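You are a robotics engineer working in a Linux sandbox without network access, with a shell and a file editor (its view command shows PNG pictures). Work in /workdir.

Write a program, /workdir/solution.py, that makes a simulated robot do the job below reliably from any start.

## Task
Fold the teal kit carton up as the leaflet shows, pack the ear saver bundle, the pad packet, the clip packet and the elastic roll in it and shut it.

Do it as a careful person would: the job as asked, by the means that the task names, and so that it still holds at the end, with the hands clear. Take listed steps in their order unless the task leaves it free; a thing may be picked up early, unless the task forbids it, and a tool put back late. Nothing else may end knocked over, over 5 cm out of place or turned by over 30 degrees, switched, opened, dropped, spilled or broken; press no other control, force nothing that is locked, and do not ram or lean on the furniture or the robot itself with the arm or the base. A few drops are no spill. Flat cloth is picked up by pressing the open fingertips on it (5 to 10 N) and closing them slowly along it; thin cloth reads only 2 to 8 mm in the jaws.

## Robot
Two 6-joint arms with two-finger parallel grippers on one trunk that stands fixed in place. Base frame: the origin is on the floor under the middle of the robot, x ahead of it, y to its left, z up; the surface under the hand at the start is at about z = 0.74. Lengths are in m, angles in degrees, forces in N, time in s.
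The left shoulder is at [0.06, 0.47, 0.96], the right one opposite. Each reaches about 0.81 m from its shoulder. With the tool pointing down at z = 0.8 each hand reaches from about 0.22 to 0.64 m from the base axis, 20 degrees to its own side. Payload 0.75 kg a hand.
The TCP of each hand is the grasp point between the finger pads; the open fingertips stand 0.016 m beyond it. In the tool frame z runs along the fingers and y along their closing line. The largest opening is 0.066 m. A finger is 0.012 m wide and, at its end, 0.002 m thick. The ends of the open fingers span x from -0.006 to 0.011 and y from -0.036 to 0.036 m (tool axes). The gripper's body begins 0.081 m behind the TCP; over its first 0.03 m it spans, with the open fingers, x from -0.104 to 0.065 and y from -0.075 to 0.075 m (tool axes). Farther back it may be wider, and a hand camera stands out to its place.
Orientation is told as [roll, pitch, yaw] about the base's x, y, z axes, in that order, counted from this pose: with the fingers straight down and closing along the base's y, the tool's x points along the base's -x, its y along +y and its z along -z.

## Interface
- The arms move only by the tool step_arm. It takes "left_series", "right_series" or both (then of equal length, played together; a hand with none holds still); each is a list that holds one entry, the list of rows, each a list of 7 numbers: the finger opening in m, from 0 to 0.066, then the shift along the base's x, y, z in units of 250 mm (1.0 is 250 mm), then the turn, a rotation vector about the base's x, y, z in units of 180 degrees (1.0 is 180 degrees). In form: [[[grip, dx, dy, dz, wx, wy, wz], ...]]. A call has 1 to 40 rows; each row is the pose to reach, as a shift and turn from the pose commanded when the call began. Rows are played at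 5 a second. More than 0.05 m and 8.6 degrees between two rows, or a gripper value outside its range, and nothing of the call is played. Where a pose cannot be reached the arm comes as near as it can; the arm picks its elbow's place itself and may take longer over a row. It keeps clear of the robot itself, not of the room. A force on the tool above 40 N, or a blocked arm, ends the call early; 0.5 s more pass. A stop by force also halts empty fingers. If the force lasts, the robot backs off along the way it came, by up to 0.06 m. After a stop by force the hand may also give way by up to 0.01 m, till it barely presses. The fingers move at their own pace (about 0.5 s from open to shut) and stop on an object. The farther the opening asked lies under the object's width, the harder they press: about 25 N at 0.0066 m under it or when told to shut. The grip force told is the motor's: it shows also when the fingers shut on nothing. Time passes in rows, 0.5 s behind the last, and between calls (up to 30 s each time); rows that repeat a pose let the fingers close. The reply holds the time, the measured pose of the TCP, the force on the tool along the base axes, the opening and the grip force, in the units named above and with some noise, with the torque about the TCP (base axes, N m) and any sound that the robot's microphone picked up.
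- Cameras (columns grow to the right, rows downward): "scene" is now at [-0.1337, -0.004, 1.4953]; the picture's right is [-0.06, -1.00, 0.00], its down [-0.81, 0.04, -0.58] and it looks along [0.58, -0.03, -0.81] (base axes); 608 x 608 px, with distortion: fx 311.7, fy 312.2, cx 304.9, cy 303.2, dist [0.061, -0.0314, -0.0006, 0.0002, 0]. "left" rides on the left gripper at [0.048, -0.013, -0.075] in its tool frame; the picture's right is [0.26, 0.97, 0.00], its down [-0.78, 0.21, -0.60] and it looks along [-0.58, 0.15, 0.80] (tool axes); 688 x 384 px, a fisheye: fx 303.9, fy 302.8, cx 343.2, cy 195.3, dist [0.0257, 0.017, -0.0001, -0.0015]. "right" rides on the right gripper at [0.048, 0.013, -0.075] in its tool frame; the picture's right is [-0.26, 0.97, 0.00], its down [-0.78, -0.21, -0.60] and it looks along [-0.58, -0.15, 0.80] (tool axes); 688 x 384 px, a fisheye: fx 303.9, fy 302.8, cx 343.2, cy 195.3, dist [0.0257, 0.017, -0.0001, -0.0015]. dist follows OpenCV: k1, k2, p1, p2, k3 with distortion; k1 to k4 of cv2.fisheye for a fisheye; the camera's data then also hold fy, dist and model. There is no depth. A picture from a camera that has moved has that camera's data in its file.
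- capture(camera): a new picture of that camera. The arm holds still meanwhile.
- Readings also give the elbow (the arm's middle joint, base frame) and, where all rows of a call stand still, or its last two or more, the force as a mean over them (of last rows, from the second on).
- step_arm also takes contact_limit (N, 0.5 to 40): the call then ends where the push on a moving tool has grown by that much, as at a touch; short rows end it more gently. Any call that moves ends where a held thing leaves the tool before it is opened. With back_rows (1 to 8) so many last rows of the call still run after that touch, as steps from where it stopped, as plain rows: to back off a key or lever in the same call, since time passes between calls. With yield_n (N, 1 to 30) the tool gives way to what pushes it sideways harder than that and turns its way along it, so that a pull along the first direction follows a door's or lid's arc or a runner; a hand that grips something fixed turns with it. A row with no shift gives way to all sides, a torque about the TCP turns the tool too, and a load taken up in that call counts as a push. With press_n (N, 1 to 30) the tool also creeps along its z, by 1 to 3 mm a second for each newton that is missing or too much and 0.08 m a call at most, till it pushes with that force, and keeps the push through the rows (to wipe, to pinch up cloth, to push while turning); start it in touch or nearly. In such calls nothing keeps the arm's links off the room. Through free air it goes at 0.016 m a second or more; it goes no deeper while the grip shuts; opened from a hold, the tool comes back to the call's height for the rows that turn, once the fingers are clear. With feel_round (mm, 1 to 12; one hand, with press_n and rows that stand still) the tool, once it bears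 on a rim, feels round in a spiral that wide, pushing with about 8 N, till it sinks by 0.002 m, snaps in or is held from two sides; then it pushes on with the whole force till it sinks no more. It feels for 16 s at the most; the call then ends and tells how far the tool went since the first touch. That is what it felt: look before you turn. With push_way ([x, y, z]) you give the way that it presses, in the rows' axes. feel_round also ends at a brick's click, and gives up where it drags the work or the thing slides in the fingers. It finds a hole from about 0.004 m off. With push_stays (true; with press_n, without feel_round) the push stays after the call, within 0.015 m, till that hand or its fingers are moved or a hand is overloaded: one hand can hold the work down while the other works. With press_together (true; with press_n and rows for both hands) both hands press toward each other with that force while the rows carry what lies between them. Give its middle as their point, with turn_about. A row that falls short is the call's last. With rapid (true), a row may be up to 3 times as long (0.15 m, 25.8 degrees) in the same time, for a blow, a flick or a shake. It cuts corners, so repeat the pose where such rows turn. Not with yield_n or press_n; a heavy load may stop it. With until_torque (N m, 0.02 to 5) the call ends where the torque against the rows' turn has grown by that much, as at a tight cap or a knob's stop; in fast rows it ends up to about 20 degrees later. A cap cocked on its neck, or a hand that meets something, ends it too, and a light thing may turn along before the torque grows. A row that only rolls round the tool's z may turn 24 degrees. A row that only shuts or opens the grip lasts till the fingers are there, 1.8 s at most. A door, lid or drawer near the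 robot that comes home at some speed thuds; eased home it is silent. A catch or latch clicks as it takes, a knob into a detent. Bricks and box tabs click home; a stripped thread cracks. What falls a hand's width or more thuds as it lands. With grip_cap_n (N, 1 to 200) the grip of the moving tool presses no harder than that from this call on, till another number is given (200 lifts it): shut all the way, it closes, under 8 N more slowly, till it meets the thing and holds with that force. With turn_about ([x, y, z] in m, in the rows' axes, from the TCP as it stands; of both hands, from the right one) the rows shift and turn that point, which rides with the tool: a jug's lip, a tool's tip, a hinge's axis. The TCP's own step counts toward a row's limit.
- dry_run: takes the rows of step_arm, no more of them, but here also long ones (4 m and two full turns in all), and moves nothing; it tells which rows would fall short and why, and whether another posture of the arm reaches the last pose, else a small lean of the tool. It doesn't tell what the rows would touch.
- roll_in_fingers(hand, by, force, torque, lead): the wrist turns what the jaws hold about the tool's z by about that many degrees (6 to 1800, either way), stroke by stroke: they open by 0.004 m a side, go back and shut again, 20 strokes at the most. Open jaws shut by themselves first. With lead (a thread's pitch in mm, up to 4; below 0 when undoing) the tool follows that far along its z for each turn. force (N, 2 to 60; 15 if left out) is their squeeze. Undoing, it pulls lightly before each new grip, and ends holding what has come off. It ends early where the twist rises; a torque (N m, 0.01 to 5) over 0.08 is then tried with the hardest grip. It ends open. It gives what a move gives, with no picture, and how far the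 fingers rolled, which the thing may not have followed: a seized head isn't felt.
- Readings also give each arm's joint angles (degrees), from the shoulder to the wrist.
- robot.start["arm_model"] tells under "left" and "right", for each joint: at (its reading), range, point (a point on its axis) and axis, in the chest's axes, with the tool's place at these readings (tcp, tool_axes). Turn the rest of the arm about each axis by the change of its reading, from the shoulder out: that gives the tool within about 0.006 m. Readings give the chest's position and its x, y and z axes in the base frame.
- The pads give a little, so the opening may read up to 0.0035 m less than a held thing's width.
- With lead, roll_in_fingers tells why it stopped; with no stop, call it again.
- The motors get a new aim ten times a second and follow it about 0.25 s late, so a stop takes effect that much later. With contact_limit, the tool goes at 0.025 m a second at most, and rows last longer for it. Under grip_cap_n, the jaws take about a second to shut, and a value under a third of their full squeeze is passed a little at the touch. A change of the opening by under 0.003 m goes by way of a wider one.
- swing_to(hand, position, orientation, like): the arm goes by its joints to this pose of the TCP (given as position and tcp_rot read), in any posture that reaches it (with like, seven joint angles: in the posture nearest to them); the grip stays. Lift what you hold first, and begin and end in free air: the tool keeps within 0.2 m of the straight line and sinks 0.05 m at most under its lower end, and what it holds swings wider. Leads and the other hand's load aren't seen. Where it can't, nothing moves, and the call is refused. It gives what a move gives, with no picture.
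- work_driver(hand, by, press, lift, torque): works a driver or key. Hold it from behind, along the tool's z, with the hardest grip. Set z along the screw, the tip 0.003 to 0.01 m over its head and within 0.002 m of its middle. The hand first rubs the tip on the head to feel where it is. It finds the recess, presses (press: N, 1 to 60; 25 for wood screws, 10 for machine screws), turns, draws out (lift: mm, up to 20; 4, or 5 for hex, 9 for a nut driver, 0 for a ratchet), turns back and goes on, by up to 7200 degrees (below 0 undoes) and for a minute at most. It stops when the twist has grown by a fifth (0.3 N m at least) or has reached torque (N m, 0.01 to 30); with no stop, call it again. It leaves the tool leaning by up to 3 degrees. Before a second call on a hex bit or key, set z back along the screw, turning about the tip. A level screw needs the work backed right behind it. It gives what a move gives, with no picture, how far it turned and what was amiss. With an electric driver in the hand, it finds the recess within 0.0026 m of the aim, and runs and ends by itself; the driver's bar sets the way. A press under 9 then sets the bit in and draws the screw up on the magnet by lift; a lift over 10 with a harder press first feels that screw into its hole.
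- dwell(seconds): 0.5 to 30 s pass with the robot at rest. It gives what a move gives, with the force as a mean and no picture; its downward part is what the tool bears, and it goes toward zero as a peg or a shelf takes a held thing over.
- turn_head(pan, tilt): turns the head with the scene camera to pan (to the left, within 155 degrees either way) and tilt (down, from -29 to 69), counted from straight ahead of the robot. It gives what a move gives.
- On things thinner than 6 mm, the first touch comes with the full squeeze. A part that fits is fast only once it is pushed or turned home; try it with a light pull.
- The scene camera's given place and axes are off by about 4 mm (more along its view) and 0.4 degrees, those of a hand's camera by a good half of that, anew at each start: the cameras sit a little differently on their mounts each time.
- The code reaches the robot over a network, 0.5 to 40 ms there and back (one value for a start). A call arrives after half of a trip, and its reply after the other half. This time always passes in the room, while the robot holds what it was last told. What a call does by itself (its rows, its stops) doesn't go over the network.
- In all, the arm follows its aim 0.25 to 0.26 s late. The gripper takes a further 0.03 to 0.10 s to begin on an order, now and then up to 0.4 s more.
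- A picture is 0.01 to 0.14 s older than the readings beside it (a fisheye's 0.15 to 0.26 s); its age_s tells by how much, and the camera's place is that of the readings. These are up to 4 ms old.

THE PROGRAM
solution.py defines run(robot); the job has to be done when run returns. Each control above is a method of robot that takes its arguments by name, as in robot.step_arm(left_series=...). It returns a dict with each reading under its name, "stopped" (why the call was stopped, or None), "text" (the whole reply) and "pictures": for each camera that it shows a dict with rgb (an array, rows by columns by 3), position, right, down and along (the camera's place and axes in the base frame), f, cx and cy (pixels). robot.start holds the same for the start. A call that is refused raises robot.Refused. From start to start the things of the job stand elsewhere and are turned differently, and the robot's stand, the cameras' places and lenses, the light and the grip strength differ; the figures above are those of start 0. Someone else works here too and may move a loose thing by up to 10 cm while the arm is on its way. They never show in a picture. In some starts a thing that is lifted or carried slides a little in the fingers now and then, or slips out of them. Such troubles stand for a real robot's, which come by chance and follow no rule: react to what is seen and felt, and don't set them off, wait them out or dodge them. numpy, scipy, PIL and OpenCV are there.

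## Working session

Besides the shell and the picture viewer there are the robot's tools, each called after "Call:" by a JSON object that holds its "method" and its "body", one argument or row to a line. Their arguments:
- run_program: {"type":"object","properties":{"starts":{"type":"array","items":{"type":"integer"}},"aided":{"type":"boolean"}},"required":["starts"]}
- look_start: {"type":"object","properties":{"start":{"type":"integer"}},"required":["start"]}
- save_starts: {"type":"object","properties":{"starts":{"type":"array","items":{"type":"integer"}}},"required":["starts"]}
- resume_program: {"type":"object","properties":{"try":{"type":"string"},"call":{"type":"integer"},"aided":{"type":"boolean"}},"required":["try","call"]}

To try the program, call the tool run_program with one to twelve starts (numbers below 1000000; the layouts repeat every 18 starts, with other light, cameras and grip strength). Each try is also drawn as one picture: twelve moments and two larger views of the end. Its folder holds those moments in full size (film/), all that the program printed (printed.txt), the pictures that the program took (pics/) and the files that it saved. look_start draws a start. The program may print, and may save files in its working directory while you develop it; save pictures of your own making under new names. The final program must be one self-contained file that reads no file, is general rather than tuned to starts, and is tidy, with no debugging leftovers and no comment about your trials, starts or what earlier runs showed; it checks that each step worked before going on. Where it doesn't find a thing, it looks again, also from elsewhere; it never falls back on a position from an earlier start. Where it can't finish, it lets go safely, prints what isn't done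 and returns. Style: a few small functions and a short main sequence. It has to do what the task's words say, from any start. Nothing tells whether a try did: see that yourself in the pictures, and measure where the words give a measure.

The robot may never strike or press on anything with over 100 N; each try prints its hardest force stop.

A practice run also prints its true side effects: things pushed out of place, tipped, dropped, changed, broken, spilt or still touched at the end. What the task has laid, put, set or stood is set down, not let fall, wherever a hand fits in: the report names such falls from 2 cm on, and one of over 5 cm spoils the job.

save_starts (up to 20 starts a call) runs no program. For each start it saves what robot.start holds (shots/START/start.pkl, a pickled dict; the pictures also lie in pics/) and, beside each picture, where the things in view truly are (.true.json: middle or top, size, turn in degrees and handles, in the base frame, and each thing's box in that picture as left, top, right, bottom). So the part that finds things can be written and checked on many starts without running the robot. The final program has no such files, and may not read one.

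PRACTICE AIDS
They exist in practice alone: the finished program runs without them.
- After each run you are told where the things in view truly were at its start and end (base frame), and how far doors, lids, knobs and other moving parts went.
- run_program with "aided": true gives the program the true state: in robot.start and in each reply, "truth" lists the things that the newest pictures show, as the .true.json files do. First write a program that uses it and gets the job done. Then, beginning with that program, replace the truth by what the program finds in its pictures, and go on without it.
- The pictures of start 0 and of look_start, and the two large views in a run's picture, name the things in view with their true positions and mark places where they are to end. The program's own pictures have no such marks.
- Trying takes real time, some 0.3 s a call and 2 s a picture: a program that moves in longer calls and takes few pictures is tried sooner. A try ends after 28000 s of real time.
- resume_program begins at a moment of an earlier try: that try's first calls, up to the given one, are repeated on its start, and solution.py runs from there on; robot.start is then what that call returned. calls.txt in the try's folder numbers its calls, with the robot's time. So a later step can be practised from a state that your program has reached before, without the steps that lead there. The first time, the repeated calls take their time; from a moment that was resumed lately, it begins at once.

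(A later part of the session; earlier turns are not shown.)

```bash
cd /workdir; cat src/d_bench.py src/e_fold.py
```

```text
# ---------------------------------------------------------------- the bench

# Poses to view the blank from: shift in cm, then heading, forward lean and sideways lean in degrees.
TOURS = {'left': [(5, -5, 7, -135, 0, -30), (-5, 5, 13, -135, 25, -30), (0, 0, 13, -90, 0, -30),
                  (0, 0, 7, -90, 25, 30), (-5, -5, 13, 0, 0, 30), (0, 0, 13, 45, -25, 30)],
         'right': [(0, -9, 7, -90, 25, 0), (0, 9, 7, -45, -25, -30), (5, -9, 7, 0, -25, -30),
                   (-5, 9, 7, 0, 25, 30), (-5, 9, 7, 90, 25, 0), (5, 0, 7, 90, 0, 30)]}


class Bench:
    """The robot and what it knows of the things on the table."""

    def __init__(self, robot):
        self.robot = robot
        self.hands = self.left, self.right = Hand(robot, 'left'), Hand(robot, 'right')
        self.left.other, self.right.other = self.right, self.left
        self.cameras = {None: Camera('scene'), **{hand: Camera(hand.side, hand) for hand in self.hands}}
        self.carton = self.overview = self.clutter = None
        self.parts = {}

    def view(self, hand=None):
        camera = self.cameras[hand]
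        return View(camera, self.robot.capture(camera=camera.name)['pictures'][camera.name])

    def stand_by(self, *hands):
        """Takes the hands up and out of the scene camera's way."""
        for hand in hands or self.hands:
            hand.go(Aim([0.3, 0.85 * SHOULDER[hand.side][1], TABLE + 0.21], leaning(X, 0), 0.066), step=0.04, swing=8)

    def locate(self, hand, *doubtful):
        """Finds the carton anew with the scene camera and that hand's; returns how far off it was thought to be."""
        for turns in (range(-24, 25, 4), range(-90, 91, 4)):
            found = find_carton(self.carton, [self.view(), self.view(hand)], doubtful, turns)
            if found:
                report(self, found, doubtful)  # DEBUG
                off, self.carton = found.distance(self.carton), found
                return off
            self.stand_by(hand)
        raise Failed('the carton is not to be seen')

    def survey(self, along=0.05, *doubtful):
        """Finds the carton with the right hand over it, and follows it if it is not where it was."""
        for _ in range(4):
            self.right.go(Aim(self.carton.at(0, along, 0.13), leaning(-self.carton.axes[:, 1], 0), 0.066))
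            if self.locate(self.right, *doubtful) < 0.025:
                return self.carton
        raise Failed('the carton does not lie still')

    def find(self, kind):
        """Finds a part of the kit, from the head or else from the left hand at several places."""
        part = find_part(kind, self.view(), 0.3)
        for x, y in [(0.3, 0.2), (0.3, 0.04), (0.44, 0.08)]:
            if not part:
                self.left.go(Aim([x, y, TABLE + 0.19], leaning(X, -20), 0.066))
                part = find_part(kind, self.view(self.left), 0.3)
        if not part:
            raise Failed(f'the {kind.name} is not to be seen')
        self.parts[kind.name] = part
        report_part(self, part)  # DEBUG


def get_bearings(bench):
    """Finds the blank and learns, from views all round it, where the hands and the cameras truly are."""
    bench.left.take_stock()
    bench.stand_by()
    for pan in (-15, 15, 0):
        views = [bench.view()]
        carton = find_carton(Carton(0.4, -0.2), views, turns=range(-90, 91, 4))
        if not carton:
            bench.robot.turn_head(pan=pan, tilt=54)
            continue
        x, y, _ = carton.origin
        for hand, spot in zip(bench.hands, [(0.35, np.clip(y + 0.2, 0.04, 0.1)), np.clip((x, y), (0.36, -0.26), (0.42, -0.2))]):
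            for *shift, heading, lean, roll in TOURS[hand.side]:
                axes = leaning(toward(X, Y, heading), lean) @ turn(X, roll)
                hand.go(Aim(np.r_[spot, TABLE] + np.divide(shift, 100), axes, 0.066), step=0.04, swing=8)
                views.append(bench.view(hand))
            bench.stand_by(hand)
        bench.carton = fit(carton, views, [70, 50, 35, 25, 18, 12, 8, 5, 3, 3],
                           [(0.003, 0.004)] + [(0.015, 0.06)] * (len(views) - 1), 0.001)
        again = find_carton(carton, [bench.view()])
        if again and again.distance(carton) < 0.003 and calibrate(bench.cameras.values(), views) < 4:
            return
    raise Failed('no steady view of the blank')


def survey_table(bench):
    """Finds the parts of the kit and charts everything else that stands on the table."""
    view = bench.overview = bench.view()
    bench.carton = find_carton(bench.carton, [view]) or bench.carton
    for kind in KIT:
        bench.find(kind)
    known = drawn(view.cast(outline) for thing in [bench.carton, *bench.parts.values()] for outline in thing.outlines())
    known |= GRID[..., 0] < view.cast(DECK)[0]
    bench.clutter = widened(ndimage.binary_opening(~view.colours['wood'] & ~widened(known, 0.012), iterations=2), 0.005)


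# ---------------------------------------------------------------- folding

class Fork:
    """The open hand astride a flat panel: one fingertip pins the card inside the crease, the other works the edge."""

    def __init__(self, hand, carton, name, along):
        self.hand, self.panel = hand, PANELS[name]
        self.crease_point = self.panel.crease + abs(np.cross(self.panel.out, UP)) * along
        self.width = ((self.panel.outline - self.panel.crease) @ self.panel.out).max()
        self.out, self.sign = carton.axes @ self.panel.out, self.panel.out @ (X - Y)
        self.span = (self.width + 0.067) / 2
        inside = self.crease_point - self.panel.out * (self.span - self.width) + UP * CARD
        self.perch, self.pin = carton.on(self.panel.parent, inside), carton.at(*inside)
        self.level, self.flat = 0.0, carton.folds[name] < 9

    def aim(self, roll, gap, force, squeeze=0.0, draw=0):
        axes = tool(toward(-UP, self.out, roll), toward(self.out, UP, roll) * self.sign)
        return Aim(self.pin.copy(), axes, gap, -self.sign, -UP * force - self.out * draw, squeeze)

    def above(self, height=0.075):
        return self.aim(0, 0.066, 0).but(tip=self.perch + UP * height)

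    def height(self, finger):
        return self.hand.here().point(finger * self.sign, self.span)[2]

    def follow(self):
        self.pin += self.out * ((self.hand.here().point(-self.sign, self.hand.width) - self.pin) @ self.out)

    def feel(self):
        """Touches the card with one fingertip and the table with the other to learn where both bear."""
        hand, aim = self.hand, self.aim
        hand.go(self.above(0.008), aim(0, 0.066, 0).moved(UP * 0.008), step=0.015)
        hand.go(aim(0, 0.066, 13), step=0.002)
        self.pin[2] = self.height(-1)
        if not self.flat:
            return
        hand.go(aim(-5.5, 0.066, 13).but(tip=self.pin + UP * 0.003), swing=3)
        table = self.height(1)
        level = np.degrees((table - self.pin[2]) / self.span)
        hand.go(aim(level + 1, 0.066, 15))
        self.level = level + 0.4 - np.degrees((self.height(1) - table) / self.span)
        rep(hand, 'table %.1f card %.1f level %.1f' % (table * 1000 - 740, self.pin[2] * 1000 - 740, self.level))  # DEBUG

    def nip(self):
        gap = min(self.span, self.hand.width - 0.006)
        self.hand.go(self.aim(self.level, gap, 15, gap), wait=4, cap=10)
        self.follow()
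        rep(self.hand, 'nip')  # DEBUG
        return self.hand.width

    def rock(self, unbroken):
        """Rocks the nipped edge up over the pinning finger and lets it spring back; tells whether the edge came along.

        An unbroken crease needs a harder nip, to which dragging the card adds the table's friction.
        """
        hand, aim, gap = self.hand, self.aim, self.hand.width
        stages, force = [], 30 if self.out @ (self.pin - SHOULDER[hand.side]) < 0 else 21
        for roll in (0, 0, 2, 5, 8, 11, 14, 17, 20, 23) if unbroken else ():
            self.pin -= self.out * 0.004
            stages.append(aim(self.level + roll, gap, force, 0.013, 5))
        hand.go(*stages, aim(self.level + 48, gap, 17, 0.013), cap=14)
        rep(hand, 'top')  # DEBUG
        self.follow()
        held, gap, wide = hand.grip > 5, hand.width, min(0.066, hand.width + 0.016)
        hand.go(aim(20, gap, 14, 0.003), *[aim(12, wide, 12)] * 2, aim(self.level, wide, 15), cap=10)
        return held

    def fold(self):
        """Closes the jaws on the half-raised panel while rocking it past upright; tells whether they now hold it."""
        hand, aim = self.hand, self.aim
        first, *gaps = np.linspace(0.74 * self.width, 0.006, 6)
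        hand.go(*[aim(self.level, first, 14, 0.003)] * 3, aim(25, first, 15, 0.006),
                *[aim(min(46, 32 + 7 * i), gap, 14, 0.004) for i, gap in enumerate(gaps)],
                aim(46, CARD, 12, CARD), wait=3, cap=27)
        rep(hand, 'face')  # DEBUG
        self.follow()
        hand.go(aim(0, CARD, 4, CARD))
        return 0.001 < hand.width < 0.005

    def take(self):
        """Works the panel up until the jaws hold it upright; tells whether they do."""
        self.feel()
        for unbroken in (self.flat, False, False):
            gap = self.nip()
            if gap < 0.7 * self.width:
                break
            if not self.rock(unbroken) and gap > 0.8 * self.width:
                return False
        return gap > 0.001 and self.fold()

    def carry(self, place):
        self.out = place.axes @ self.panel.out
        self.pin[:2] = (place.at(*self.crease_point) - self.out * CARD / 2)[:2]
        self.hand.go(self.aim(0, CARD, 2, CARD), step=0.012, swing=3)
        rep(self.hand, 'carried')  # DEBUG

    def let_go(self):
        gaps = np.minimum(self.hand.width + np.array([0.01, 0.02, 0.032]), 0.066)
        self.hand.go(*[self.aim(0, gap, 4) for gap in gaps], self.aim(0, gaps[-1], 0).moved(UP * 0.008))

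    def crease(self, last_gap):
        """Steps back from the folded panel and presses it nearly flat, so that it springs back to upright."""
        hand, aim = self.hand, self.aim
        self.pin -= self.out * (self.width - 0.007)
        hand.go(aim(0, 0.066, 0).moved(UP * 0.008))
        hand.go(aim(0, 0.066, 15), step=0.003)
        stages = [aim(roll, gap / 1000, 15) for roll, gap in [(0, 60), (3, 54), (10, 50), (22, 47), (34, 43)]]
        stages += [aim(44, gap, 15) for gap in np.linspace(0.039, last_gap, 6)]
        hand.go(*stages, wait=22, cap=14)
        rep(hand, 'over')  # DEBUG
        hand.go(*stages[::-1], stages[0].moved(UP * 0.003))


def stand_up(bench, name, along, place, last_gap=None):
    """Folds a panel up, draws the carton by it to a place and, with a last gap, creases the panel there."""
    for _ in range(10):
        above = Fork(bench.right, bench.carton, name, along).above()
        bench.right.go(above)
        bench.locate(bench.right, name)
        fork = Fork(bench.right, bench.carton, name, along)
        if np.linalg.norm(fork.above().tip - above.tip) > 0.025:
            continue
        held = fork.take()
        if held:
            fork.carry(place)
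            bench.carton = place.folded({**bench.carton.folds, name: 90 if last_gap else 70})
        fork.let_go()
        if held and last_gap:
            fork.crease(last_gap)
        bench.right.go(bench.right.aim.moved(UP * (fork.perch[2] - TABLE + 0.07)), step=0.015)
        rep(bench.right, 'rest')  # DEBUG
        if held:
            return
    raise Failed('a panel would not come up')


def hold_down(hand, carton, along, lean, force=22):
    """Pins the carton's floor to the table, with the hand leaning out of the other one's way."""
    away = carton.axes[:, 1] * (1 if hand.side == 'left' else -1)
    hand.press(carton.at(0, along, CARD), tool(toward(-UP, away, lean), -carton.axes[:, 1]), force)
    rep(hand, 'hold')  # DEBUG


def draw(bench, along, place, within):
    """Draws a point of the flat blank's middle line to where it is at that place, with the right fingertips on it."""
    hand = bench.right
    for _ in range(6):
        carton = bench.survey(max(0.03, along))
        way = place.at(0, along, 0) - carton.at(0, along, 0)
        if np.linalg.norm(way) < within:
            return
        hold_down(hand, carton, along, 20 * (along < 0), 12)
        hand.go(hand.aim.but(tip=hand.aim.tip + way, push=hand.aim.push + unit(way) * 6), step=0.008)
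        rep(hand, 'slid')  # DEBUG
        hand.rise(0.02)
    raise Failed('the blank would not slide')


def at_ear(carton, side, angle, roll=0, outside=0, down=0, squeeze=0.0):
    """The right hand across a back ear, with its outer fingertip so many mm outside the edge and the side wall at that angle."""
    out, raised = carton.axes[:, 0] * side, carton.folded({('side', side): angle, ('ear', side, BACK): 0})
    tip = raised.on(('side', side), np.array([(0.148 + outside / 1000) * side, 0.118, -CARD / 2]))
    return Aim(tip, tool(toward(-UP, out, angle + roll), toward(out, UP, angle + roll) * side), 0.0482, side, -UP * down, squeeze)


def break_crease(bench, side):
    """Bends a flat side wall up by both edges of its ear, with one finger in the slit beside that."""
    hand = bench.right
    for outside in (11, 11, 14, 17, 20):
        hand.go(at_ear(bench.carton, side, 0, -6, outside).moved(UP * 0.075))
        bench.locate(hand)
        aim = partial(at_ear, bench.carton, side)
        hand.go(aim(0, -6, outside).moved(UP * 0.008), step=0.015)
        hand.go(aim(0, -6, outside, 6), step=0.002)
        table = hand.error()[2]
        hand.go(aim(0, -6, outside).moved(UP * (table + 0.002)), aim(0, -6, -3).moved(UP * table), step=0.002)
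        rep(hand, 'edge %.1f' % (table * 1000))  # DEBUG
        hand.go(aim(0, 0, -3, 10), swing=2)
        hand.go(aim(0, 0, 0, 8, 0.01), wait=2, cap=200)
        held = hand.width > 0.045 and hand.grip > 15
        rep(hand, 'grip')  # DEBUG
        if held:
            hand.go(*[aim(angle, squeeze=0.01) for angle in (15, 30, 45, 52, 52, 52, 35, 18)], swing=5)
        hand.go(hand.aim.but(squeeze=0.0))
        hand.go(hand.aim.moved(-hand.aim.axes[:, 2] * 0.02), hand.aim.moved(UP * 0.07), step=0.008)
        rep(hand, 'free')  # DEBUG
        if held:
            bench.carton = bench.carton.folded({('side', side): 17})
            return
    raise Failed('a side wall would not bend')


def fold_sides(bench):
    place = Carton(0.422, -0.15)
    draw(bench, -0.085, place, 0.01)
    hold_down(bench.left, bench.carton, -0.085, 35)
    draw(bench, 0.14, place, 0.012)
    for side in (FAR, NEAR):
        break_crease(bench, side)
    bench.left.rise()
    bench.stand_by(bench.left)
    stand_up(bench, ('side', NEAR), 0.02, Carton(0.378, -0.16, 178), 0.0135)
    stand_up(bench, ('side', FAR), 0.02, Carton(0.388, -0.12), 0.0135)


# The inner fingertip's way at an ear: mm inward from its crease and along the side wall, and the gap. First the outer
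# finger bends the ear square; then the inner one gets behind it and pinches it against the side wall.
BEND = [(34, 40, 62), (62, 42, 62), (80, 38, 62), (94, 27, 62), (101, 12, 62), (101, 0, 62)]
PINCH = [(92, 30, 62), (72, 54, 62), (24, 54, 62), (30, 32, 62), (38, 18, 62), (42, 5, 62), (41, -10, 56), (35, -22, 44),
         (26, -27, 31), (16, -28, 19), (5, -28, 5)]


def fold_ear(bench, hand, side, end):
    """Folds an ear so far round that it springs back to square, or at the front, where it must not stand inward, to less."""
    ear = 'ear', side, end

    def aims(way):
        return [Aim(bench.carton.at((98.3 - across) * side / 1000, (98.3 + along) * end / 1000, 0.018),
                    leaning(-bench.carton.axes[:, 1] * end, 35), gap / 1000, -side * end) for across, along, gap in way]

    for _ in range(3):
        bend, pinch = aims(BEND), aims(PINCH if end == BACK else PINCH[:-1])
        hand.go(bend[0].moved(UP * 0.065), bend[0])
        hand.go(*bend[1:], step=0.012)
        rep(hand, 'ear bent')  # DEBUG
        hand.go(*pinch, step=0.012, wait=2, cap=27)
        rep(hand, 'ear over')  # DEBUG
        hand.go(*pinch[:3:-1], pinch[3].moved(UP * 0.075))
        rep(hand, 'ear rest')  # DEBUG
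        bench.carton = bench.carton.folded({ear: 88})
        bench.locate(hand, ear)
        if bench.carton.folds[ear] > 68:
            return
    raise Failed('an ear would not fold')


def fold_ears(bench):
    carton = bench.survey(0.05, ('side', NEAR), ('side', FAR))
    for hand, end in ((bench.right, BACK), (bench.left, FRONT)):
        hand.go(Aim(carton.at(0, 0.17 * end, 0.1), leaning(-carton.axes[:, 1] * end, 25), 0.066))
        hold_down(hand.other, carton, -0.05 * end, 27)
        bench.locate(hand)
        for side in (FAR, NEAR):
            fold_ear(bench, hand, side, end)
        hand.other.rise()
        carton = bench.carton


def astride_front(carton, ahead, height, lean, gap, pitch=15, down=0, squeeze=0):
    """The left hand across the front wall, with its inner fingertip so many mm outside the crease and over the table."""
    out = -carton.axes[:, 1]
    axes = tool(toward(-UP, -out, lean), toward(out, -UP, lean)) @ turn(Y, -pitch)
    return Aim(carton.at(0.01, -END - ahead / 1000, height / 1000), axes, gap / 1000, -1, -UP * down, squeeze / 1000)


def front_grip(carton, down=3, lean=0):
    return astride_front(carton, -8.3, 14, lean, 10 - 0.8 * min(lean, 0), down=down, squeeze=30)


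def take_side(hand, carton, side, along, lean):
    grip = Aim(carton.at(SIDE * side, along, 0.009), leaning(-carton.axes[:, 1], lean), 0.04)
    hand.go(grip.moved(UP * 0.07), grip)
    return hand.shut() > 0.001


def leave_side(hand):
    hand.open(0.04)
    hand.rise(0.07)


def get_under_front(bench):
    """Lifts the carton by a side wall, so that the left fingers can slide under the front panels."""
    left, right = bench.hands
    left.go(astride_front(bench.carton, 130, 80, 42, 0, 0))
    carton = bench.survey()
    if take_side(right, carton, NEAR, -0.04, 0):
        right.go(right.aim.moved(UP * 0.036), step=0.007)
        left.go(*[astride_front(carton, ahead, height, 42, 0, 0) for ahead, height in [(135, 30), (125, 6), (96, 6)]])
        rep(left, 'under')  # DEBUG
        right.go(right.aim.moved(-UP * 0.033), step=0.007)
    leave_side(right)


# The inner fingertip's way over the front wall: mm outside the crease and over the table, lean, gap, pitch and push.
# It curls the wall's narrow top past square on the way up, since a crease gives the more easily the farther it has been.
ROLL = [(94, 26, 45, 0, 0), (84, 46, 45, 0, 0), (60, 55, 45, 0, 0), (32, 70, 45, 20, 0), (12, 74, 45, 46, 0),
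        *[(7, 56, 45, 44, 0)] * 4, (-7, 69, 45, 46, 0), (-23, 76, 45, 51, 5), (-38, 73, 44, 55, 10),
        (-44, 58, 27, 50, 15, 3), *[(-44, 44, 15, 45, 15, 10)] * 3, (-37, 30, 5, 36, 15, 8), (-26, 20, 0, 26, 15, 2),
        (-17, 16, 0, 18, 15)]


def roll_front_wall(bench):
    """Lifts the front panels over the ears and rolls them down inside; the left hand keeps them pinched."""
    left, right = bench.hands
    for _ in range(3):
        get_under_front(bench)
        if bench.locate(right) > 0.015:
            continue
        carton = bench.carton
        hold_down(right, carton, 0.04, 28, 25)
        left.go(*[astride_front(carton, *stage) for stage in ROLL], step=0.008, swing=4, cap=200)
        rep(left, 'rolled')  # DEBUG
        left.go(*[front_grip(carton, 0)] * 3, front_grip(carton, -6, 10), step=0.004, swing=3, wait=3)
        rep(left, 'pinch')  # DEBUG
        right.rise(0.1)
        if 0.006 < left.width < 0.02:
            bench.carton = Carton(0.378, -0.02).folded({**carton.folds, 'front': 90, 'top': 85, 'inner': 95})
            return left.go(front_grip(bench.carton), step=0.012, swing=3)
        left.go(astride_front(carton, -30, 14, 0, 66), astride_front(carton, -30, 120, 0, 66))
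    raise Failed('the front wall would not roll over')


def lock_tabs(bench):
    """Sets the side walls upright, which lowers their ears, and shears the doubled wall until its tabs click home."""
    (left, right), carton = bench.hands, bench.carton
    for lean in (-12, -16, -20):
        left.go(astride_front(carton, -10, 12, 0, 13))
        for side in (FAR, NEAR):
            take_side(right, carton, side, 0.04, 25)
            right.go(right.aim.but(push=-UP * 10, axes=turn(carton.axes[:, 1], side * lean / 4) @ right.aim.axes))
            leave_side(right)
            rep(right, 'squared')  # DEBUG
        left.go(front_grip(carton), wait=3, cap=200)
        left.go(front_grip(carton, 12, lean), swing=3)
        rep(left, 'shear')  # DEBUG
        left.go(front_grip(carton, 14), swing=3)
        rep(left, 'back')  # DEBUG
        if left.clicks + right.clicks >= 2:
            return
    raise Failed('the tabs would not click home')


def behind_lid(carton, wall, lid, along=0.054, lean=None):
    """The open right hand with its upper finger on the lid and, unless a lean is given, its lower on the back wall."""
    back = carton.axes[:, 1]
    lean = lean or np.degrees(np.arccos(along * np.sin(np.radians(lid)) / 0.066 + 0.01))
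    tip = carton.folded({'back': wall, 'lid': lid}).on('lid', np.array([0, END + WALL + along, -CARD / 2]))
    return Aim(tip, tool(toward(-UP, -back, lean), toward(-back, UP, lean)), 0.066, 1)


def under_lid(carton, slope, along=0.368):
    """The open right hand with its lower fingertip under the end of the lid, which rises at that slope."""
    return behind_lid(carton, slope, 0, along - END - WALL, min(55, 90 - slope)).but(finger=-1)


def astride_lid(carton, slope, name='lid', fold=0, across=0.0, along=0.31, gap=0.066, roll=0, slant=0):
    """The right hand round the lid, a wing or the flap from the lid's end, with its lower finger on the outer face."""
    raised = carton.folded({'back': slope, 'lid': 0, name: fold})
    axes = raised.frames[0][list(PANELS).index(name)]
    tip = raised.on(name, np.array([across, along, -CARD / 2 - 0.0145 * abs(np.sin(np.radians(roll)))]))
    side = np.sign(across)
    return Aim(tip, axes @ turn(Y, roll * side) @ turn(UP, -slant * side) @ tool(-Y, UP), gap, -1, squeeze=gap * (gap < 0.007))


def catch_lid(hand, carton, slope=12):
    hand.go(under_lid(carton, 50, 0.44), under_lid(carton, slope, 0.44), under_lid(carton, slope),
            *[under_lid(carton, slope) for slope in (24, 36, 48)], astride_lid(carton, WORKING_SLOPE))
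    rep(hand, 'caught')  # DEBUG


WORKING_SLOPE = 58


def raise_back_wall(bench):
    """Tips the carton, so that a right finger gets under the lid's end, and swings lid and back wall upright."""
    left, right = bench.hands
    carton = bench.carton = bench.carton.folded({('side', NEAR): 90, ('side', FAR): 90})
    right.go(under_lid(carton, 25, 0.44), under_lid(carton, 6, 0.44))
    left.go(front_grip(carton, 0, 12).moved(UP * 0.012), swing=3)
    rep(left, 'tipped')  # DEBUG
    right.go(under_lid(carton, 6), step=0.012)
    left.go(front_grip(carton, 2, 3), swing=3)
    rep(left, 'down')  # DEBUG
    left.open(0.04)
    left.go(astride_front(carton, -36, 80, 0, 66))
    bench.locate(left)
    carton = bench.carton
    left.press(carton.at(0.01, -0.098, 0.057), leaning(carton.axes[:, 1], 0), 28)
    rep(left, 'seated')  # DEBUG
    left.rise(0.03)
    hold_down(left, carton, -0.01, 18, 26)
    right.go(*[under_lid(carton, slope) for slope in (12, 24, 36, 48)], astride_lid(carton, WORKING_SLOPE))
    rep(right, 'caught')  # DEBUG
    right.go(astride_lid(carton, WORKING_SLOPE, gap=0.008), wait=2, cap=200)
    right.go(*[astride_lid(carton, slope, gap=0.008) for slope in (66, 74, 82, 88)], wait=5)
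    rep(right, 'upright')  # DEBUG
    right.go(*[astride_lid(carton, slope, gap=0.02) for slope in (78, 68, WORKING_SLOPE)])


# The lower finger's way under the lid while the upper one presses a wing flat: mm inside the crease, roll and gap.
FLATTEN = [(20, 0, 66), (8, 20, 66), (8, 42, 66), (10, 52, 56), (14, 42, 46), (18, 26, 39), (20, 12, 27), (20, 4, 15), (20, 0, 6)]


def twist_wing(hand, carton, side):
    def aim(fold, gap=CARD):
        return astride_lid(carton, WORKING_SLOPE, ('wing', side), fold, 0.119 * side, 0.312, gap, slant=22)

    hand.go(aim(0, 0.03))
    hand.go(aim(0), wait=3, cap=200)
    rep(hand, 'wing held')  # DEBUG
    hand.go(*[aim(fold) for fold in range(10, 141, 10)], wait=8)
    rep(hand, 'twisted')  # DEBUG
    hand.go(*[aim(fold) for fold in (120, 100, 80)])
    hand.open(0.03)
    rep(hand, 'free')  # DEBUG


def flatten_wing(hand, carton, side):
    aims = [astride_lid(carton, WORKING_SLOPE, across=(WING - inside / 1000) * side, gap=gap / 1000, roll=roll)
            for inside, roll, gap in FLATTEN]
    hand.go(aims[0])
    for aim in aims[1:]:
        hand.go(aim, step=0.008)
        rep(hand, 'flatten')  # DEBUG
    hand.go(aims[-1], wait=15)
    hand.go(aims[0], wait=2)
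    rep(hand, 'rest')  # DEBUG


def fold_wings_and_flap(bench):
    hand, carton = bench.right, bench.carton
    for side in (FAR, NEAR):
        twist_wing(hand, carton, side)
        catch_lid(hand, carton)
        bench.view()
        flatten_wing(hand, carton, side)
    hand.go(astride_lid(carton, WORKING_SLOPE), astride_lid(carton, 45, 'flap', 0, 0, 0.358, 0.03))
    hand.go(astride_lid(carton, 45, 'flap', 0, 0, 0.358, CARD), wait=3)
    rep(hand, 'flap held')  # DEBUG
    hand.go(*[astride_lid(carton, 45 - fold / 4, 'flap', fold, 0, 0.358, CARD) for fold in range(15, 136, 15)], wait=4)
    rep(hand, 'flap over')  # DEBUG
    hand.go(*[astride_lid(carton, 45 - fold / 4, 'flap', fold, 0, 0.358, CARD) for fold in (115, 95, 70)])
    hand.open(0.04)
    hand.rise(0.08)
    rep(hand, 'flap rest')  # DEBUG
    bench.carton = carton.folded({'back': 25, 'flap': 70, ('wing', NEAR): 95, ('wing', FAR): 95})
    bench.locate(hand, 'back', 'lid', 'flap', ('wing', NEAR), ('wing', FAR))
    bench.left.rise()


def before_front(carton, ahead, height, down=0):
    return Aim(carton.at(0, -END - ahead / 1000, height / 1000), leaning(carton.axes[:, 1], 47), 0.066, push=-UP * down)


def swing_lid_over(bench):
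    """Pushes the back wall up and the lid over from behind, while the left hand keeps the box from sliding."""
    (left, right), carton = bench.hands, bench.carton
    right.go(*[under_lid(carton, *stage).but(gap=0.0) for stage in [(45, 0.45), (10, 0.42), (10, 0.315)]])
    left.go(before_front(carton, 30, 80), before_front(carton, 7, 36))
    right.go(under_lid(carton, 30, 0.315).but(gap=0.0), *[behind_lid(carton, *stage) for stage in [
        (45, 0, 0.15, 60), (60, 0, 0.13, 66), (72, 2, 0.09, 66), (82, 3, 0.054, 66)]])
    rep(right, 'lid up')  # DEBUG
    right.go(behind_lid(carton, 91, 8, lean=66), behind_lid(carton, 92, 22, lean=66),
             *[behind_lid(carton, 92, lid) for lid in (28, 35, 43, 50)], step=0.006)
    rep(right, 'lid 50')  # DEBUG
    right.go(*[behind_lid(carton, 91, lid) for lid in (60, 70)], step=0.006)
    rep(right, 'lid 70')  # DEBUG
    bench.carton = carton.folded({'back': 90, 'lid': 67})


def tuck_flap(bench):
    """Pushes the flap in with the left fingertips and draws it down behind the front wall."""
    (left, right), carton = bench.hands, bench.carton
    lid, flap = carton.folds['lid'], carton.folds['flap']
    for lid, flap, off in [(lid, flap, 30), (lid, flap, 2), (lid, 90, 3), (lid, 112, 5), (75, 112, 5), (79, 110, 5)]:
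        tip = carton.folded({'lid': lid, 'flap': flap}).on('flap', np.array([0, 0.372, -off / 1000]))
        left.go(left.aim.but(tip=tip), step=0.008)
        rep(left, 'tuck')  # DEBUG
    right.go(behind_lid(carton, 90, 83).but(push=-UP * 5), step=0.004)
    rep(right, '83')  # DEBUG
    bench.carton = carton.folded({'lid': 82, 'flap': 94})


def shut_lid(bench):
    left, right = bench.hands
    left.go(Aim(bench.carton.at(0, -0.12, 0.12), leaning(bench.carton.axes[:, 1], 5), 0.066))
    bench.locate(left)
    swing_lid_over(bench)
    left.go(before_front(bench.carton, 35, 55), before_front(bench.carton, 50, 130))
    bench.locate(left, 'lid', 'flap')
    mark(bench, 'half')  # DEBUG
    tuck_flap(bench)
    left.go(before_front(bench.carton, 25, 75), before_front(bench.carton, 40, 120))
    bench.locate(left, 'lid', 'flap')
    carton = bench.carton
    left.go(before_front(carton, -32, 115), before_front(carton, -32, 80))
    left.go(before_front(carton, -32, 62, 2), step=0.005, wait=25)
    rep(left, 'shut')  # DEBUG
    right.go(right.aim.moved(-right.aim.axes[:, 2] * 0.12))
    left.go(before_front(carton, -32, 90), before_front(carton, 40, 130))
    rep(left, 'free')  # DEBUG
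    bench.stand_by(right)
    bench.carton = carton.folded({'back': 90, 'lid': 90, 'flap': 90})
    bench.locate(left, 'lid', 'back', 'flap')
    bench.stand_by(left)
```

```bash
cd /workdir; cat src/f_pack.py src/g_main.py src/x_debug.py
```

```text
# ---------------------------------------------------------------- moving the parts

SQUARE = np.stack(np.meshgrid(np.linspace(-0.5, 0.5, 11), np.linspace(-0.5, 0.5, 9), 0), -1).reshape(-1, 3)
HAND_CORNERS = np.array([(x, y * side, -z) for side in (-1, 1) for x, y, z in [
    (22, 50, 50), (-22, 50, 50), (22, 62, 75), (-22, 62, 75), (25, 78, 97), (-25, 78, 97),
    (45, 55, 90), (66, 25, 86), (-65, 40, 97), (-104, 20, 97)]]) / 1000
Room = namedtuple('Room', 'hand outside wish floor leans', defaults=(0.0, (0, 10, -12, 20, 30, -24, 40)))


def crowding(chart, part, places, margin, fingers=True):
    """How much of a map's marks the part would cover at each place, with a margin and the fingers at its sides."""
    points = SQUARE * (part.length + 2 * margin, part.width + 2 * margin, 0)
    if fingers:
        points = np.r_[points, SQUARE * (5 * margin, part.width + 0.016 + 3.3 * margin, 0)]
    return marked(chart, places[..., None, :] + points @ turn(UP, part.yaw).T).mean(-1)


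def others(bench, part):
    return drawn(other.outlines()[0] for other in bench.parts.values() if other.name != part.name)


def has_room(bench, places, corners):
    """Whether the hand stays clear of the robot's deck and of clutter, which may stand wherever the overview shows any."""
    points = places[..., None, :] + corners
    on_deck = (points[..., 0] < DECK[0]) & (points[..., 2] < DECK[2])
    return ~(on_deck | marked(bench.clutter, points) & marked(bench.clutter, bench.overview.cast(points))).any(-1)


def grip_on(part, lean, roll=0.0):
    """The hand across the part, heading along its yaw."""
    gap = min(0.066, part.width + 0.02)
    height = 0.005 + abs(np.radians(roll)) * gap / 2.4
    return Aim(part.middle + UP * height, leaning(toward(X, Y, part.yaw), lean) @ turn(X, roll), gap)


def best_grip(bench, hand, part, lean):
    """The part, turned as that hand best takes it at that lean, and the hand's sideways lean; or None."""
    crowd, costs, most = others(bench, part), {}, np.degrees(0.008 / part.width)
    for turned in part.symmetries():
        for roll in np.array([0, -1, 1, -1.5, 1.5]) * most:
            grip = grip_on(turned, lean, roll)
            if has_room(bench, grip.tip, HAND_CORNERS @ grip.axes.T):
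                costs[turned, roll] = (abs(grip.joints(hand.side)[5]) + 10 * abs(roll) + 15000 * turned.width
                                       + 2000 * crowding(crowd, turned, part.middle, 0.008))
    return next(((turned, roll) for turned, roll in sorted(costs, key=costs.get) if hand.can_reach(grip_on(turned, lean, roll))), None)


def best_place(bench, part, lean, room):
    """The part as it would lie at the best free place in the room, or None."""
    stride = 1 if room.floor else 2
    places = np.pad(GRID[::stride, ::stride][~room.outside[::stride, ::stride]], [(0, 0), (0, 1)], constant_values=TABLE)
    crowd, costs = others(bench, part) | bench.clutter, {}
    for yaw in np.arange(-30, 136, 15) * (-1 if room.hand is bench.left else 1):
        turned = part._replace(yaw=yaw)
        free = places[has_room(bench, places, HAND_CORNERS * (1.15, 1.15, 1) @ grip_on(turned, lean).axes.T)]
        free = free[crowding(room.outside, turned, free, 0.01) == 0]
        free = free[crowding(crowd, turned, free, 0.001 if room.floor else 0.005) == 0]
        cost = np.linalg.norm(free - room.wish.middle, axis=1) + crowding(crowd, turned, free, 0.008) / 4
        for (x, y, _), value in zip(free, cost + 0.08 * abs(np.sin(np.radians(yaw - room.wish.yaw)))):
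            costs[turned._replace(x=x, y=y)] = value
    return next((placed for placed in sorted(costs, key=costs.get) if room.hand.can_reach(grip_on(placed, lean))), None)


def plan_move(bench, parts, rooms):
    """The first move that can be made of one of these parts into one of these rooms."""
    for part, room in ((part, room(bench, part)) for part in parts for room in rooms):
        for lean in room.leans:
            grip = best_grip(bench, room.hand, part, lean)
            placed = grip and best_place(bench, grip[0], lean, room)
            if placed:
                return room.hand, *grip, lean, placed, room.floor
    raise Failed(f'there is no way to move the {parts[0].name}')


def move(bench, hand, part, roll, lean, placed, floor):
    """Looks at the part from close by, takes it and sets it down as planned; afterwards the bench knows where it lies."""
    say('move', part.name, hand.side, 'yaw %.0f roll %.0f lean %d to %.3f %.3f %d' % (part.yaw, roll, lean, *placed[4:]))  # DEBUG
    if abs(hand.other.aim.tip[1]) < 0.35:
        bench.stand_by(hand.other)
    hand.go(grip_on(part, lean, roll).moved(UP * 0.075).but(gap=0.066))
    seen = find_part(part, bench.view(hand), 0.06)
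    report_part(bench, seen)  # DEBUG
    if seen and np.linalg.norm(seen.middle - part.middle) < 0.015 and abs(seen.yaw - part.yaw) < 15:
        grip, high = grip_on(seen, lean, roll), UP * (0.068 if floor else 0.032)
        goal = grip_on(placed, lean).but(tip=placed.middle + UP * (grip.tip[2] - TABLE + floor))
        hand.go(grip.moved(UP * 0.03), grip, step=0.012)
        rep(hand, 'at part')  # DEBUG
        if abs(hand.shut(16) - part.width) < 0.012:
            hand.go(*[aim.but(gap=0.0) for aim in (grip.moved(high), goal.moved(high))], step=0.018)
        rep(hand, 'carried')  # DEBUG
        if abs(hand.width - part.width) < 0.012:
            hand.go(goal.but(gap=0.0), step=0.01)
            seen = placed
        hand.open(min(0.066, max(hand.width, part.width) + 0.01))
        hand.go(hand.aim.moved(UP * 0.06), hand.aim.moved(UP * 0.075).but(gap=0.066))
        seen = find_part(seen, bench.view(hand), 0.06)
        report_part(bench, seen)  # DEBUG
    if seen:
        bench.parts[part.name] = seen
    else:
        bench.stand_by(hand)
        bench.find(part)


def halfway(bench, part):
    """The table between the hands."""
    return Room(bench.right, ~drawn([rectangle(0.26, 0.22) + (0.35, 0.1, 0)]), part._replace(x=0.32, y=0.1, yaw=90))


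def aside(bench, part):
    """The table to the left of where the carton is folded."""
    x, y = np.moveaxis(GRID, -1, 0)
    free = (y > np.where(abs(x - 0.37) < 0.035, 0.135, 0.105)) & (y < 0.4) & (x < 0.62)
    return Room(bench.left, ~free, part._replace(x=np.clip(part.x, 0.28, 0.48), y=0.16, yaw=90))


def inside(bench, part):
    carton, (across, along, yaw) = bench.carton, SLOTS[part.name]
    x, y, _ = carton.at(across, along, 0)
    floor = drawn([carton.origin + rectangle(2 * SIDE - CARD, 2 * SIDE - 2 * CARD) @ carton.axes.T])
    return Room(bench.left, ~floor, part._replace(x=x, y=y, yaw=carton.yaw + yaw), CARD, (12, 18, 0))


def make_room(bench):
    """Moves those parts aside that lie where the carton is to be folded."""
    for _ in range(16):
        waiting = [part for part in bench.parts.values() if crowding(aside(bench, part).outside, part, part.middle, 0.005)]
        if not waiting:
            return bench.stand_by(bench.left)
        waiting.sort(key=lambda part: -np.linalg.norm(part.middle - SHOULDER['left']))
        move(bench, *plan_move(bench, waiting, (aside, halfway)))
    raise Failed('the parts could not be moved aside')


def pack(bench):
    for _ in range(20):
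        waiting = [part for part in bench.parts.values() if crowding(inside(bench, part).outside, part, part.middle, 0.005, False)]
        if not waiting:
            return
        move(bench, *plan_move(bench, waiting, (inside, aside, halfway)))
        bench.locate(bench.left)
    raise Failed('the parts could not be put in')


# ---------------------------------------------------------------- the job

STEPS = [('find the blank', get_bearings), ('find the parts', survey_table), ('make room', make_room),
         ('fold the sides', fold_sides), ('fold the ears', fold_ears), ('roll the front wall', roll_front_wall),
         ('lock its tabs', lock_tabs), ('raise the back wall', raise_back_wall), ('fold the wings and the flap', fold_wings_and_flap),
         ('pack the parts', pack), ('shut the lid', shut_lid)]


def let_go(bench):
    for hand in bench.hands:
        with suppress(Failed, bench.robot.Refused):
            hand.take_stock()
            hand.open(min(0.066, hand.width + 0.02))
            hand.go(hand.aim.moved(-hand.aim.axes[:, 2] * 0.1))


def run(robot):
    bench = Bench(robot)
    for done, (_, step) in enumerate(STEPS):
        try:
            step(bench)
        except (Failed, robot.Refused) as trouble:
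            let_go(bench)
            print(f'Stopped: {trouble}. Not done: {", ".join(name for name, _ in STEPS[done:])}.')
            return
    print('The carton is folded, packed and shut.')

import pickle, time, base64, zlib, traceback
LOG=[]; SEEN={}; TRUE={}; STATES={}; BASE=0; FIRST=0; STOP=99; STATE=None; EXTRA=None
OUT=open('out.txt','w') if __name__!='dry' else None
def say(*a): print(*a,file=OUT,flush=True)
NM={('side',1):'right side',('side',-1):'left side',('wing',1):'right lid wing',('wing',-1):'left lid wing','front':'front wall','top':'wall top','inner':'inner wall','back':'back wall','lid':'lid','flap':'lid flap',**{('ear',s,e):f'{a} {b} ear' for s,a in((1,'right'),(-1,'left')) for e,b in((1,'back'),(-1,'front'))}}
def short(n): return ''.join(w[0] for w in n.split())
def note(r): TRUE.update({t['name'].replace('teal kit carton','').strip():t for t in r.get('truth',[])})
class Spy:
    def __init__(s,robot): s.r=robot; s.start=robot.start; s.Refused=robot.Refused; note(s.start)
    def __getattr__(s,n):
        def f(**k):
            r=getattr(s.r,n)(**k); LOG.append((n,k,r)); note(r)
            if 'heard' in r: say('   SOUND',BASE+len(LOG),r['heard'])
            return r
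        return f
def angs():
    T=TRUE; s=''
    for n,t in T.items():
        if 'now' in t and abs(t['now']-SEEN.get(n,0))>1.4: SEEN[n]=t['now']; s+=short(n)+'=%.0f '%t['now']
    if '' in T:
        c=np.r_[np.array(T['']['centre'])*1000,T['']['yaw']%360,T['']['tilt']]
        if abs(c-SEEN.get('C',0)).max()>1.8: SEEN['C']=c; s+='C%.0f,%.0f,%.0f/%.0f/%.0f'%tuple(c)
    return s
def rep(h,tag=''):
    say(BASE+len(LOG),tag,h.side[0],'e%.0f,%.0f,%.0f'%tuple(h.error().round(3)*1000+0),'F%d'%h.reply[h.side+'_contact_force'][2],'g%.1f/%.0f'%(h.width*1000,h.reply[h.side+'_grip_force']),angs())
def report(b,c,doubtful=()):
    s='%d see %.0f,%.0f/%.1f'%(BASE+len(LOG),*c.origin[:2]*1000,c.yaw); LOG[-1][2]['belief']=[(*x.origin[:2],x.yaw,x.folds) for x in (b.carton,c)],doubtful
    if '' in TRUE: s+=' err %.0f,%.0f/%.1f'%(*(c.origin-TRUE['']['centre'])[:2]*1000,c.yaw-TRUE['']['yaw']%360)
    for k,n in NM.items():
        t=TRUE.get(n,{}).get('now')
        if k in doubtful or abs(c.folds[k]-(b.carton.folds[k] if t is None else t))>6: s+=' %s=%.0f'%(short(n),c.folds[k])+('' if t is None else '(%.0f)'%t)
    say(s)
def report_part(b,p):
    if not p: return say('  part not seen')
    t=TRUE.get(p.name); say('  ',p.name[:4],'%.0f,%.0f/%.0f s%.2f'%(p.x*1000,p.y*1000,p.yaw,search.score),'err %.0f,%.0f/%.0f z%.0f'%(*(p.middle-t['centre'])[:2]*1000,0 if p.round else (p.yaw-t['yaw']+90)%180-90,t['centre'][2]*1000-740) if t else '')
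def state(b):
    c=b.carton
    return dict(off=[h.offsets for h in b.hands],aims=[vars(h.aim) for h in b.hands],err=[k.error for k in b.cameras.values()],carton=c and (*c.origin[:2],c.yaw,c.folds),parts={k:tuple(p) for k,p in b.parts.items()},clutter=b.clutter,eye=b.overview and b.overview.pose,clicks=b.left.clicks)
def restore(b,s):
    for h,o in zip(b.hands,s['off']): h.offsets=o
    for k,e in zip(b.cameras.values(),s['err']): k.error=e
    b.carton=Carton(*s['carton']); b.parts={k:Part(*p) for k,p in s['parts'].items()}; b.clutter=s['clutter']; b.left.clicks=s['clicks']
    b.overview=View.__new__(View); b.overview.pose=s['eye']
    b.left.take_stock()
    for h,a in zip(b.hands,s['aims']): h.aim=h.aim.but(gap=a['gap'],squeeze=a['squeeze'])
    for h,a in zip(b.hands,s['aims']):
        if a['push'].any(): h.go(Aim(**a))
def mark(b,name):
    b.left.reply=b.right.reply=b.robot.dwell(seconds=0.5); STATES[name]=BASE+len(LOG),state(b); say('== mark',name,'call',BASE+len(LOG),'t',b.left.reply['clock'],angs())
def run(robot):
    b=Bench(Spy(robot))
    try:
        if STATE: restore(b,pickle.loads(zlib.decompress(base64.b64decode(STATE))))
        for i,(name,step) in enumerate(STEPS):
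            if FIRST<=i<STOP: step(b); mark(b,i+1)
        if EXTRA: EXTRA(b)
    except Failed as e: say('FAILED',e)
    except Exception: say(traceback.format_exc())
    finally: pickle.dump((robot.start,LOG),open('log.pkl','wb')); pickle.dump({**STATES,'end':(0,state(b))},open('states.pkl','wb'))
```

```bash
cd /workdir; ls -d runs/* | tail -8; for r in 092 094 ; do echo "#### $r"; cat runs/$r*/out.txt; done; nproc; uptime
```

```text
runs/090_start108
runs/091_start108
runs/092_start108
runs/093_start108
runs/094_start108
runs/095_start108
runs/096_start108
runs/097_start108
#### 092
215 see 376,-117/180.2 err -5,-2/-0.8
219 under l e4,6,-2 F2 g0.0/0 rfe=81 lbe=93 rbe=91 ls=83 rs=81 lfe=80 C381,-118,761/179/9
224 see 376,-125/179.4 err -5,-1/-0.6
226 hold r e-1,-1,0 F18 g0.0/25 wt=3 fw=6 rs=87 iw=2 C381,-126,741/180/0
228 rolled l e2,-5,11 F1 g19.8/9 rfe=90 ls=90 wt=97 fw=89 rs=90 iw=62 lfe=90 
229 pinch l e2,-9,13 F3 g17.9/32 wt=92 iw=70 
== mark 6 call 232 t 442.7 wt=87 iw=77 C381,-23,741/180/0
238 squared r e-1,0,-2 F-1 g39.8/0 ls=91 wt=85 iw=80 
243 squared r e0,0,-1 F-2 g39.8/0 wt=83 rs=91 iw=83 C383,-23,741/180/0
245 shear l e2,-9,11 F12 g10.1/32 ls=88 wt=70 rs=89 iw=110 C381,-22,741/180/0
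246 back l e2,-4,12 F19 g8.3/26 C381,-22,743/180/1
252 squared r e0,0,-1 F-2 g40.0/0 ls=91 C381,-17,741/180/0
257 squared r e0,0,-1 F-1 g40.0/0 rs=91 C383,-18,741/181/0
   SOUND 259 click, click
259 shear l e-1,-2,-1 F5 g14.0/33 wt=80 iw=100 C382,-16,743/181/1
260 back l e-2,3,-2 F9 g8.3/33 C381,-15,741/181/0
== mark 7 call 261 t 502.9 
263 tipped l e0,0,-3 F-4 g8.6/33 l=-2 C386,-17,771/181/9
268 see 382,3/180.4 err -3,-0/-0.6 rfe=82(90) lfe=82(90)
270 seated l e-2,2,-1 F16 g0.0/26 wt=82 iw=98 l=3 C385,4,741/181/0
273 hold l e-1,2,0 F17 g0.0/25 C384,7,741/181/0
274 lid lifted r e0,-2,0 F-3 g0.0/0 bw=61 lf=3 C385,13,741/183/0
276 lid rest r e0,-1,0 F-3 g0.0/0 C382,15,741/183/0
== mark 8 call 278 t 547.2 l=9 
#### 094
266 tipped l e0,1,-3 F-4 g8.3/33 fw=90 iw=101 wt=80 rfe=90 rs=91 lfe=90 rbe=90 ls=91 lbe=92 C383,-16,771/181/11
268 down l e-1,2,-1 F-1 g8.3/33 l=2 C382,-16,746/181/2
272 see 380,-18/180.0 err -2,-2/-1.0 bw=6(0) rfe=82(90) lfe=83(90)
274 seated l e-1,1,-1 F21 g0.0/26 iw=89 wt=90 C382,-16,744/181/2
277 hold l e0,3,0 F21 g0.0/25 l=4 C380,-12,741/181/0
278 caught r e0,-1,0 F-3 g66.0/0 l=32 
280 upright r e1,-2,2 F-4 g7.8/0 l=37 
== mark 8 call 282 t 547.9 l=23 
284 wing held r e0,-4,0 F1 g2.1/33 
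285 twisted r e-1,-1,0 F0 g2.1/33 lf=-8 l=26 llw=136 
287 free r e1,-2,0 F2 g29.9/0 bw=11 lf=-1 llw=79 
288 caught r e1,-1,1 F1 g65.8/1 llw=74 
291 flatten r e1,-1,0 F1 g65.8/0 l=23 
292 flatten r e0,-1,0 F-2 g65.8/0 
293 flatten r e0,-1,-1 F-4 g55.9/0 lf=0 
294 flatten r e1,-1,-2 F-3 g46.0/0 
295 flatten r e3,-1,-3 F0 g39.0/0 llw=105 
296 flatten r e2,-2,-1 F0 g29.9/0 llw=117 C377,-12,741/180/0
STOP 4 stopped in row 4 (right hand): the held thing left the tool; the commanded pose 
301 flatten r e2,-3,-1 F-2 g15.9/3 llw=142 
302 flatten r e2,-3,-1 F0 g6.5/8 llw=168 
304 rest r e0,-1,0 F-1 g65.8/0 llw=97 
306 wing held r e1,-2,0 F2 g2.1/33 
307 twisted r e-5,-8,-1 F4 g2.6/33 lf=-16 l=2 rlw=134 C381,-9,741/183/0
309 free r e1,0,-1 F-3 g29.9/0 lf=-6 l=16 rlw=81 
310 caught r e0,-2,0 F-3 g66.0/1 l=24 
313 flatten r e0,-1,-1 F-2 g66.0/0 l=22 rlw=73 
314 flatten r e0,0,0 F2 g66.0/1 lf=-4 
315 flatten r e0,0,0 F0 g55.9/0 
316 flatten r e0,0,0 F-1 g46.0/0 
317 flatten r e-2,0,-1 F-4 g39.0/0 l=24 rlw=100 
318 flatten r e-3,1,-1 F0 g29.9/1 l=22 rlw=121 
STOP 4 stopped in row 4 (right hand): the held thing left the tool; the commanded pose 
324 flatten r e-2,1,0 F0 g15.6/4 l=21 rlw=145 
325 flatten r e-2,-1,0 F0 g4.4/33 l=19 rlw=172 
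327 rest r e0,-1,0 F2 g66.0/0 l=22 rlw=100 
329 flap held r e0,0,0 F0 g1.8/33 l=17 
330 flap over r e-2,10,-1 F0 g2.1/33 lf=132 l=4 
333 flap rest r e1,0,-1 F-1 g39.8/0 lf=70 l=9 
335 see 376,-14/181.3 err -4,-4/-0.7 rlw=95(100) llw=98(97) bw=16(13) l=6(9) lf=70(70) rfe=82(90) lfe=83(90)
== mark 9 call 337 t 665.2 bw=13 C375,-4,741/182/0
2
 06:15:53 up  9:05,  0 users,  load average: 0.00, 0.01, 0.00
```

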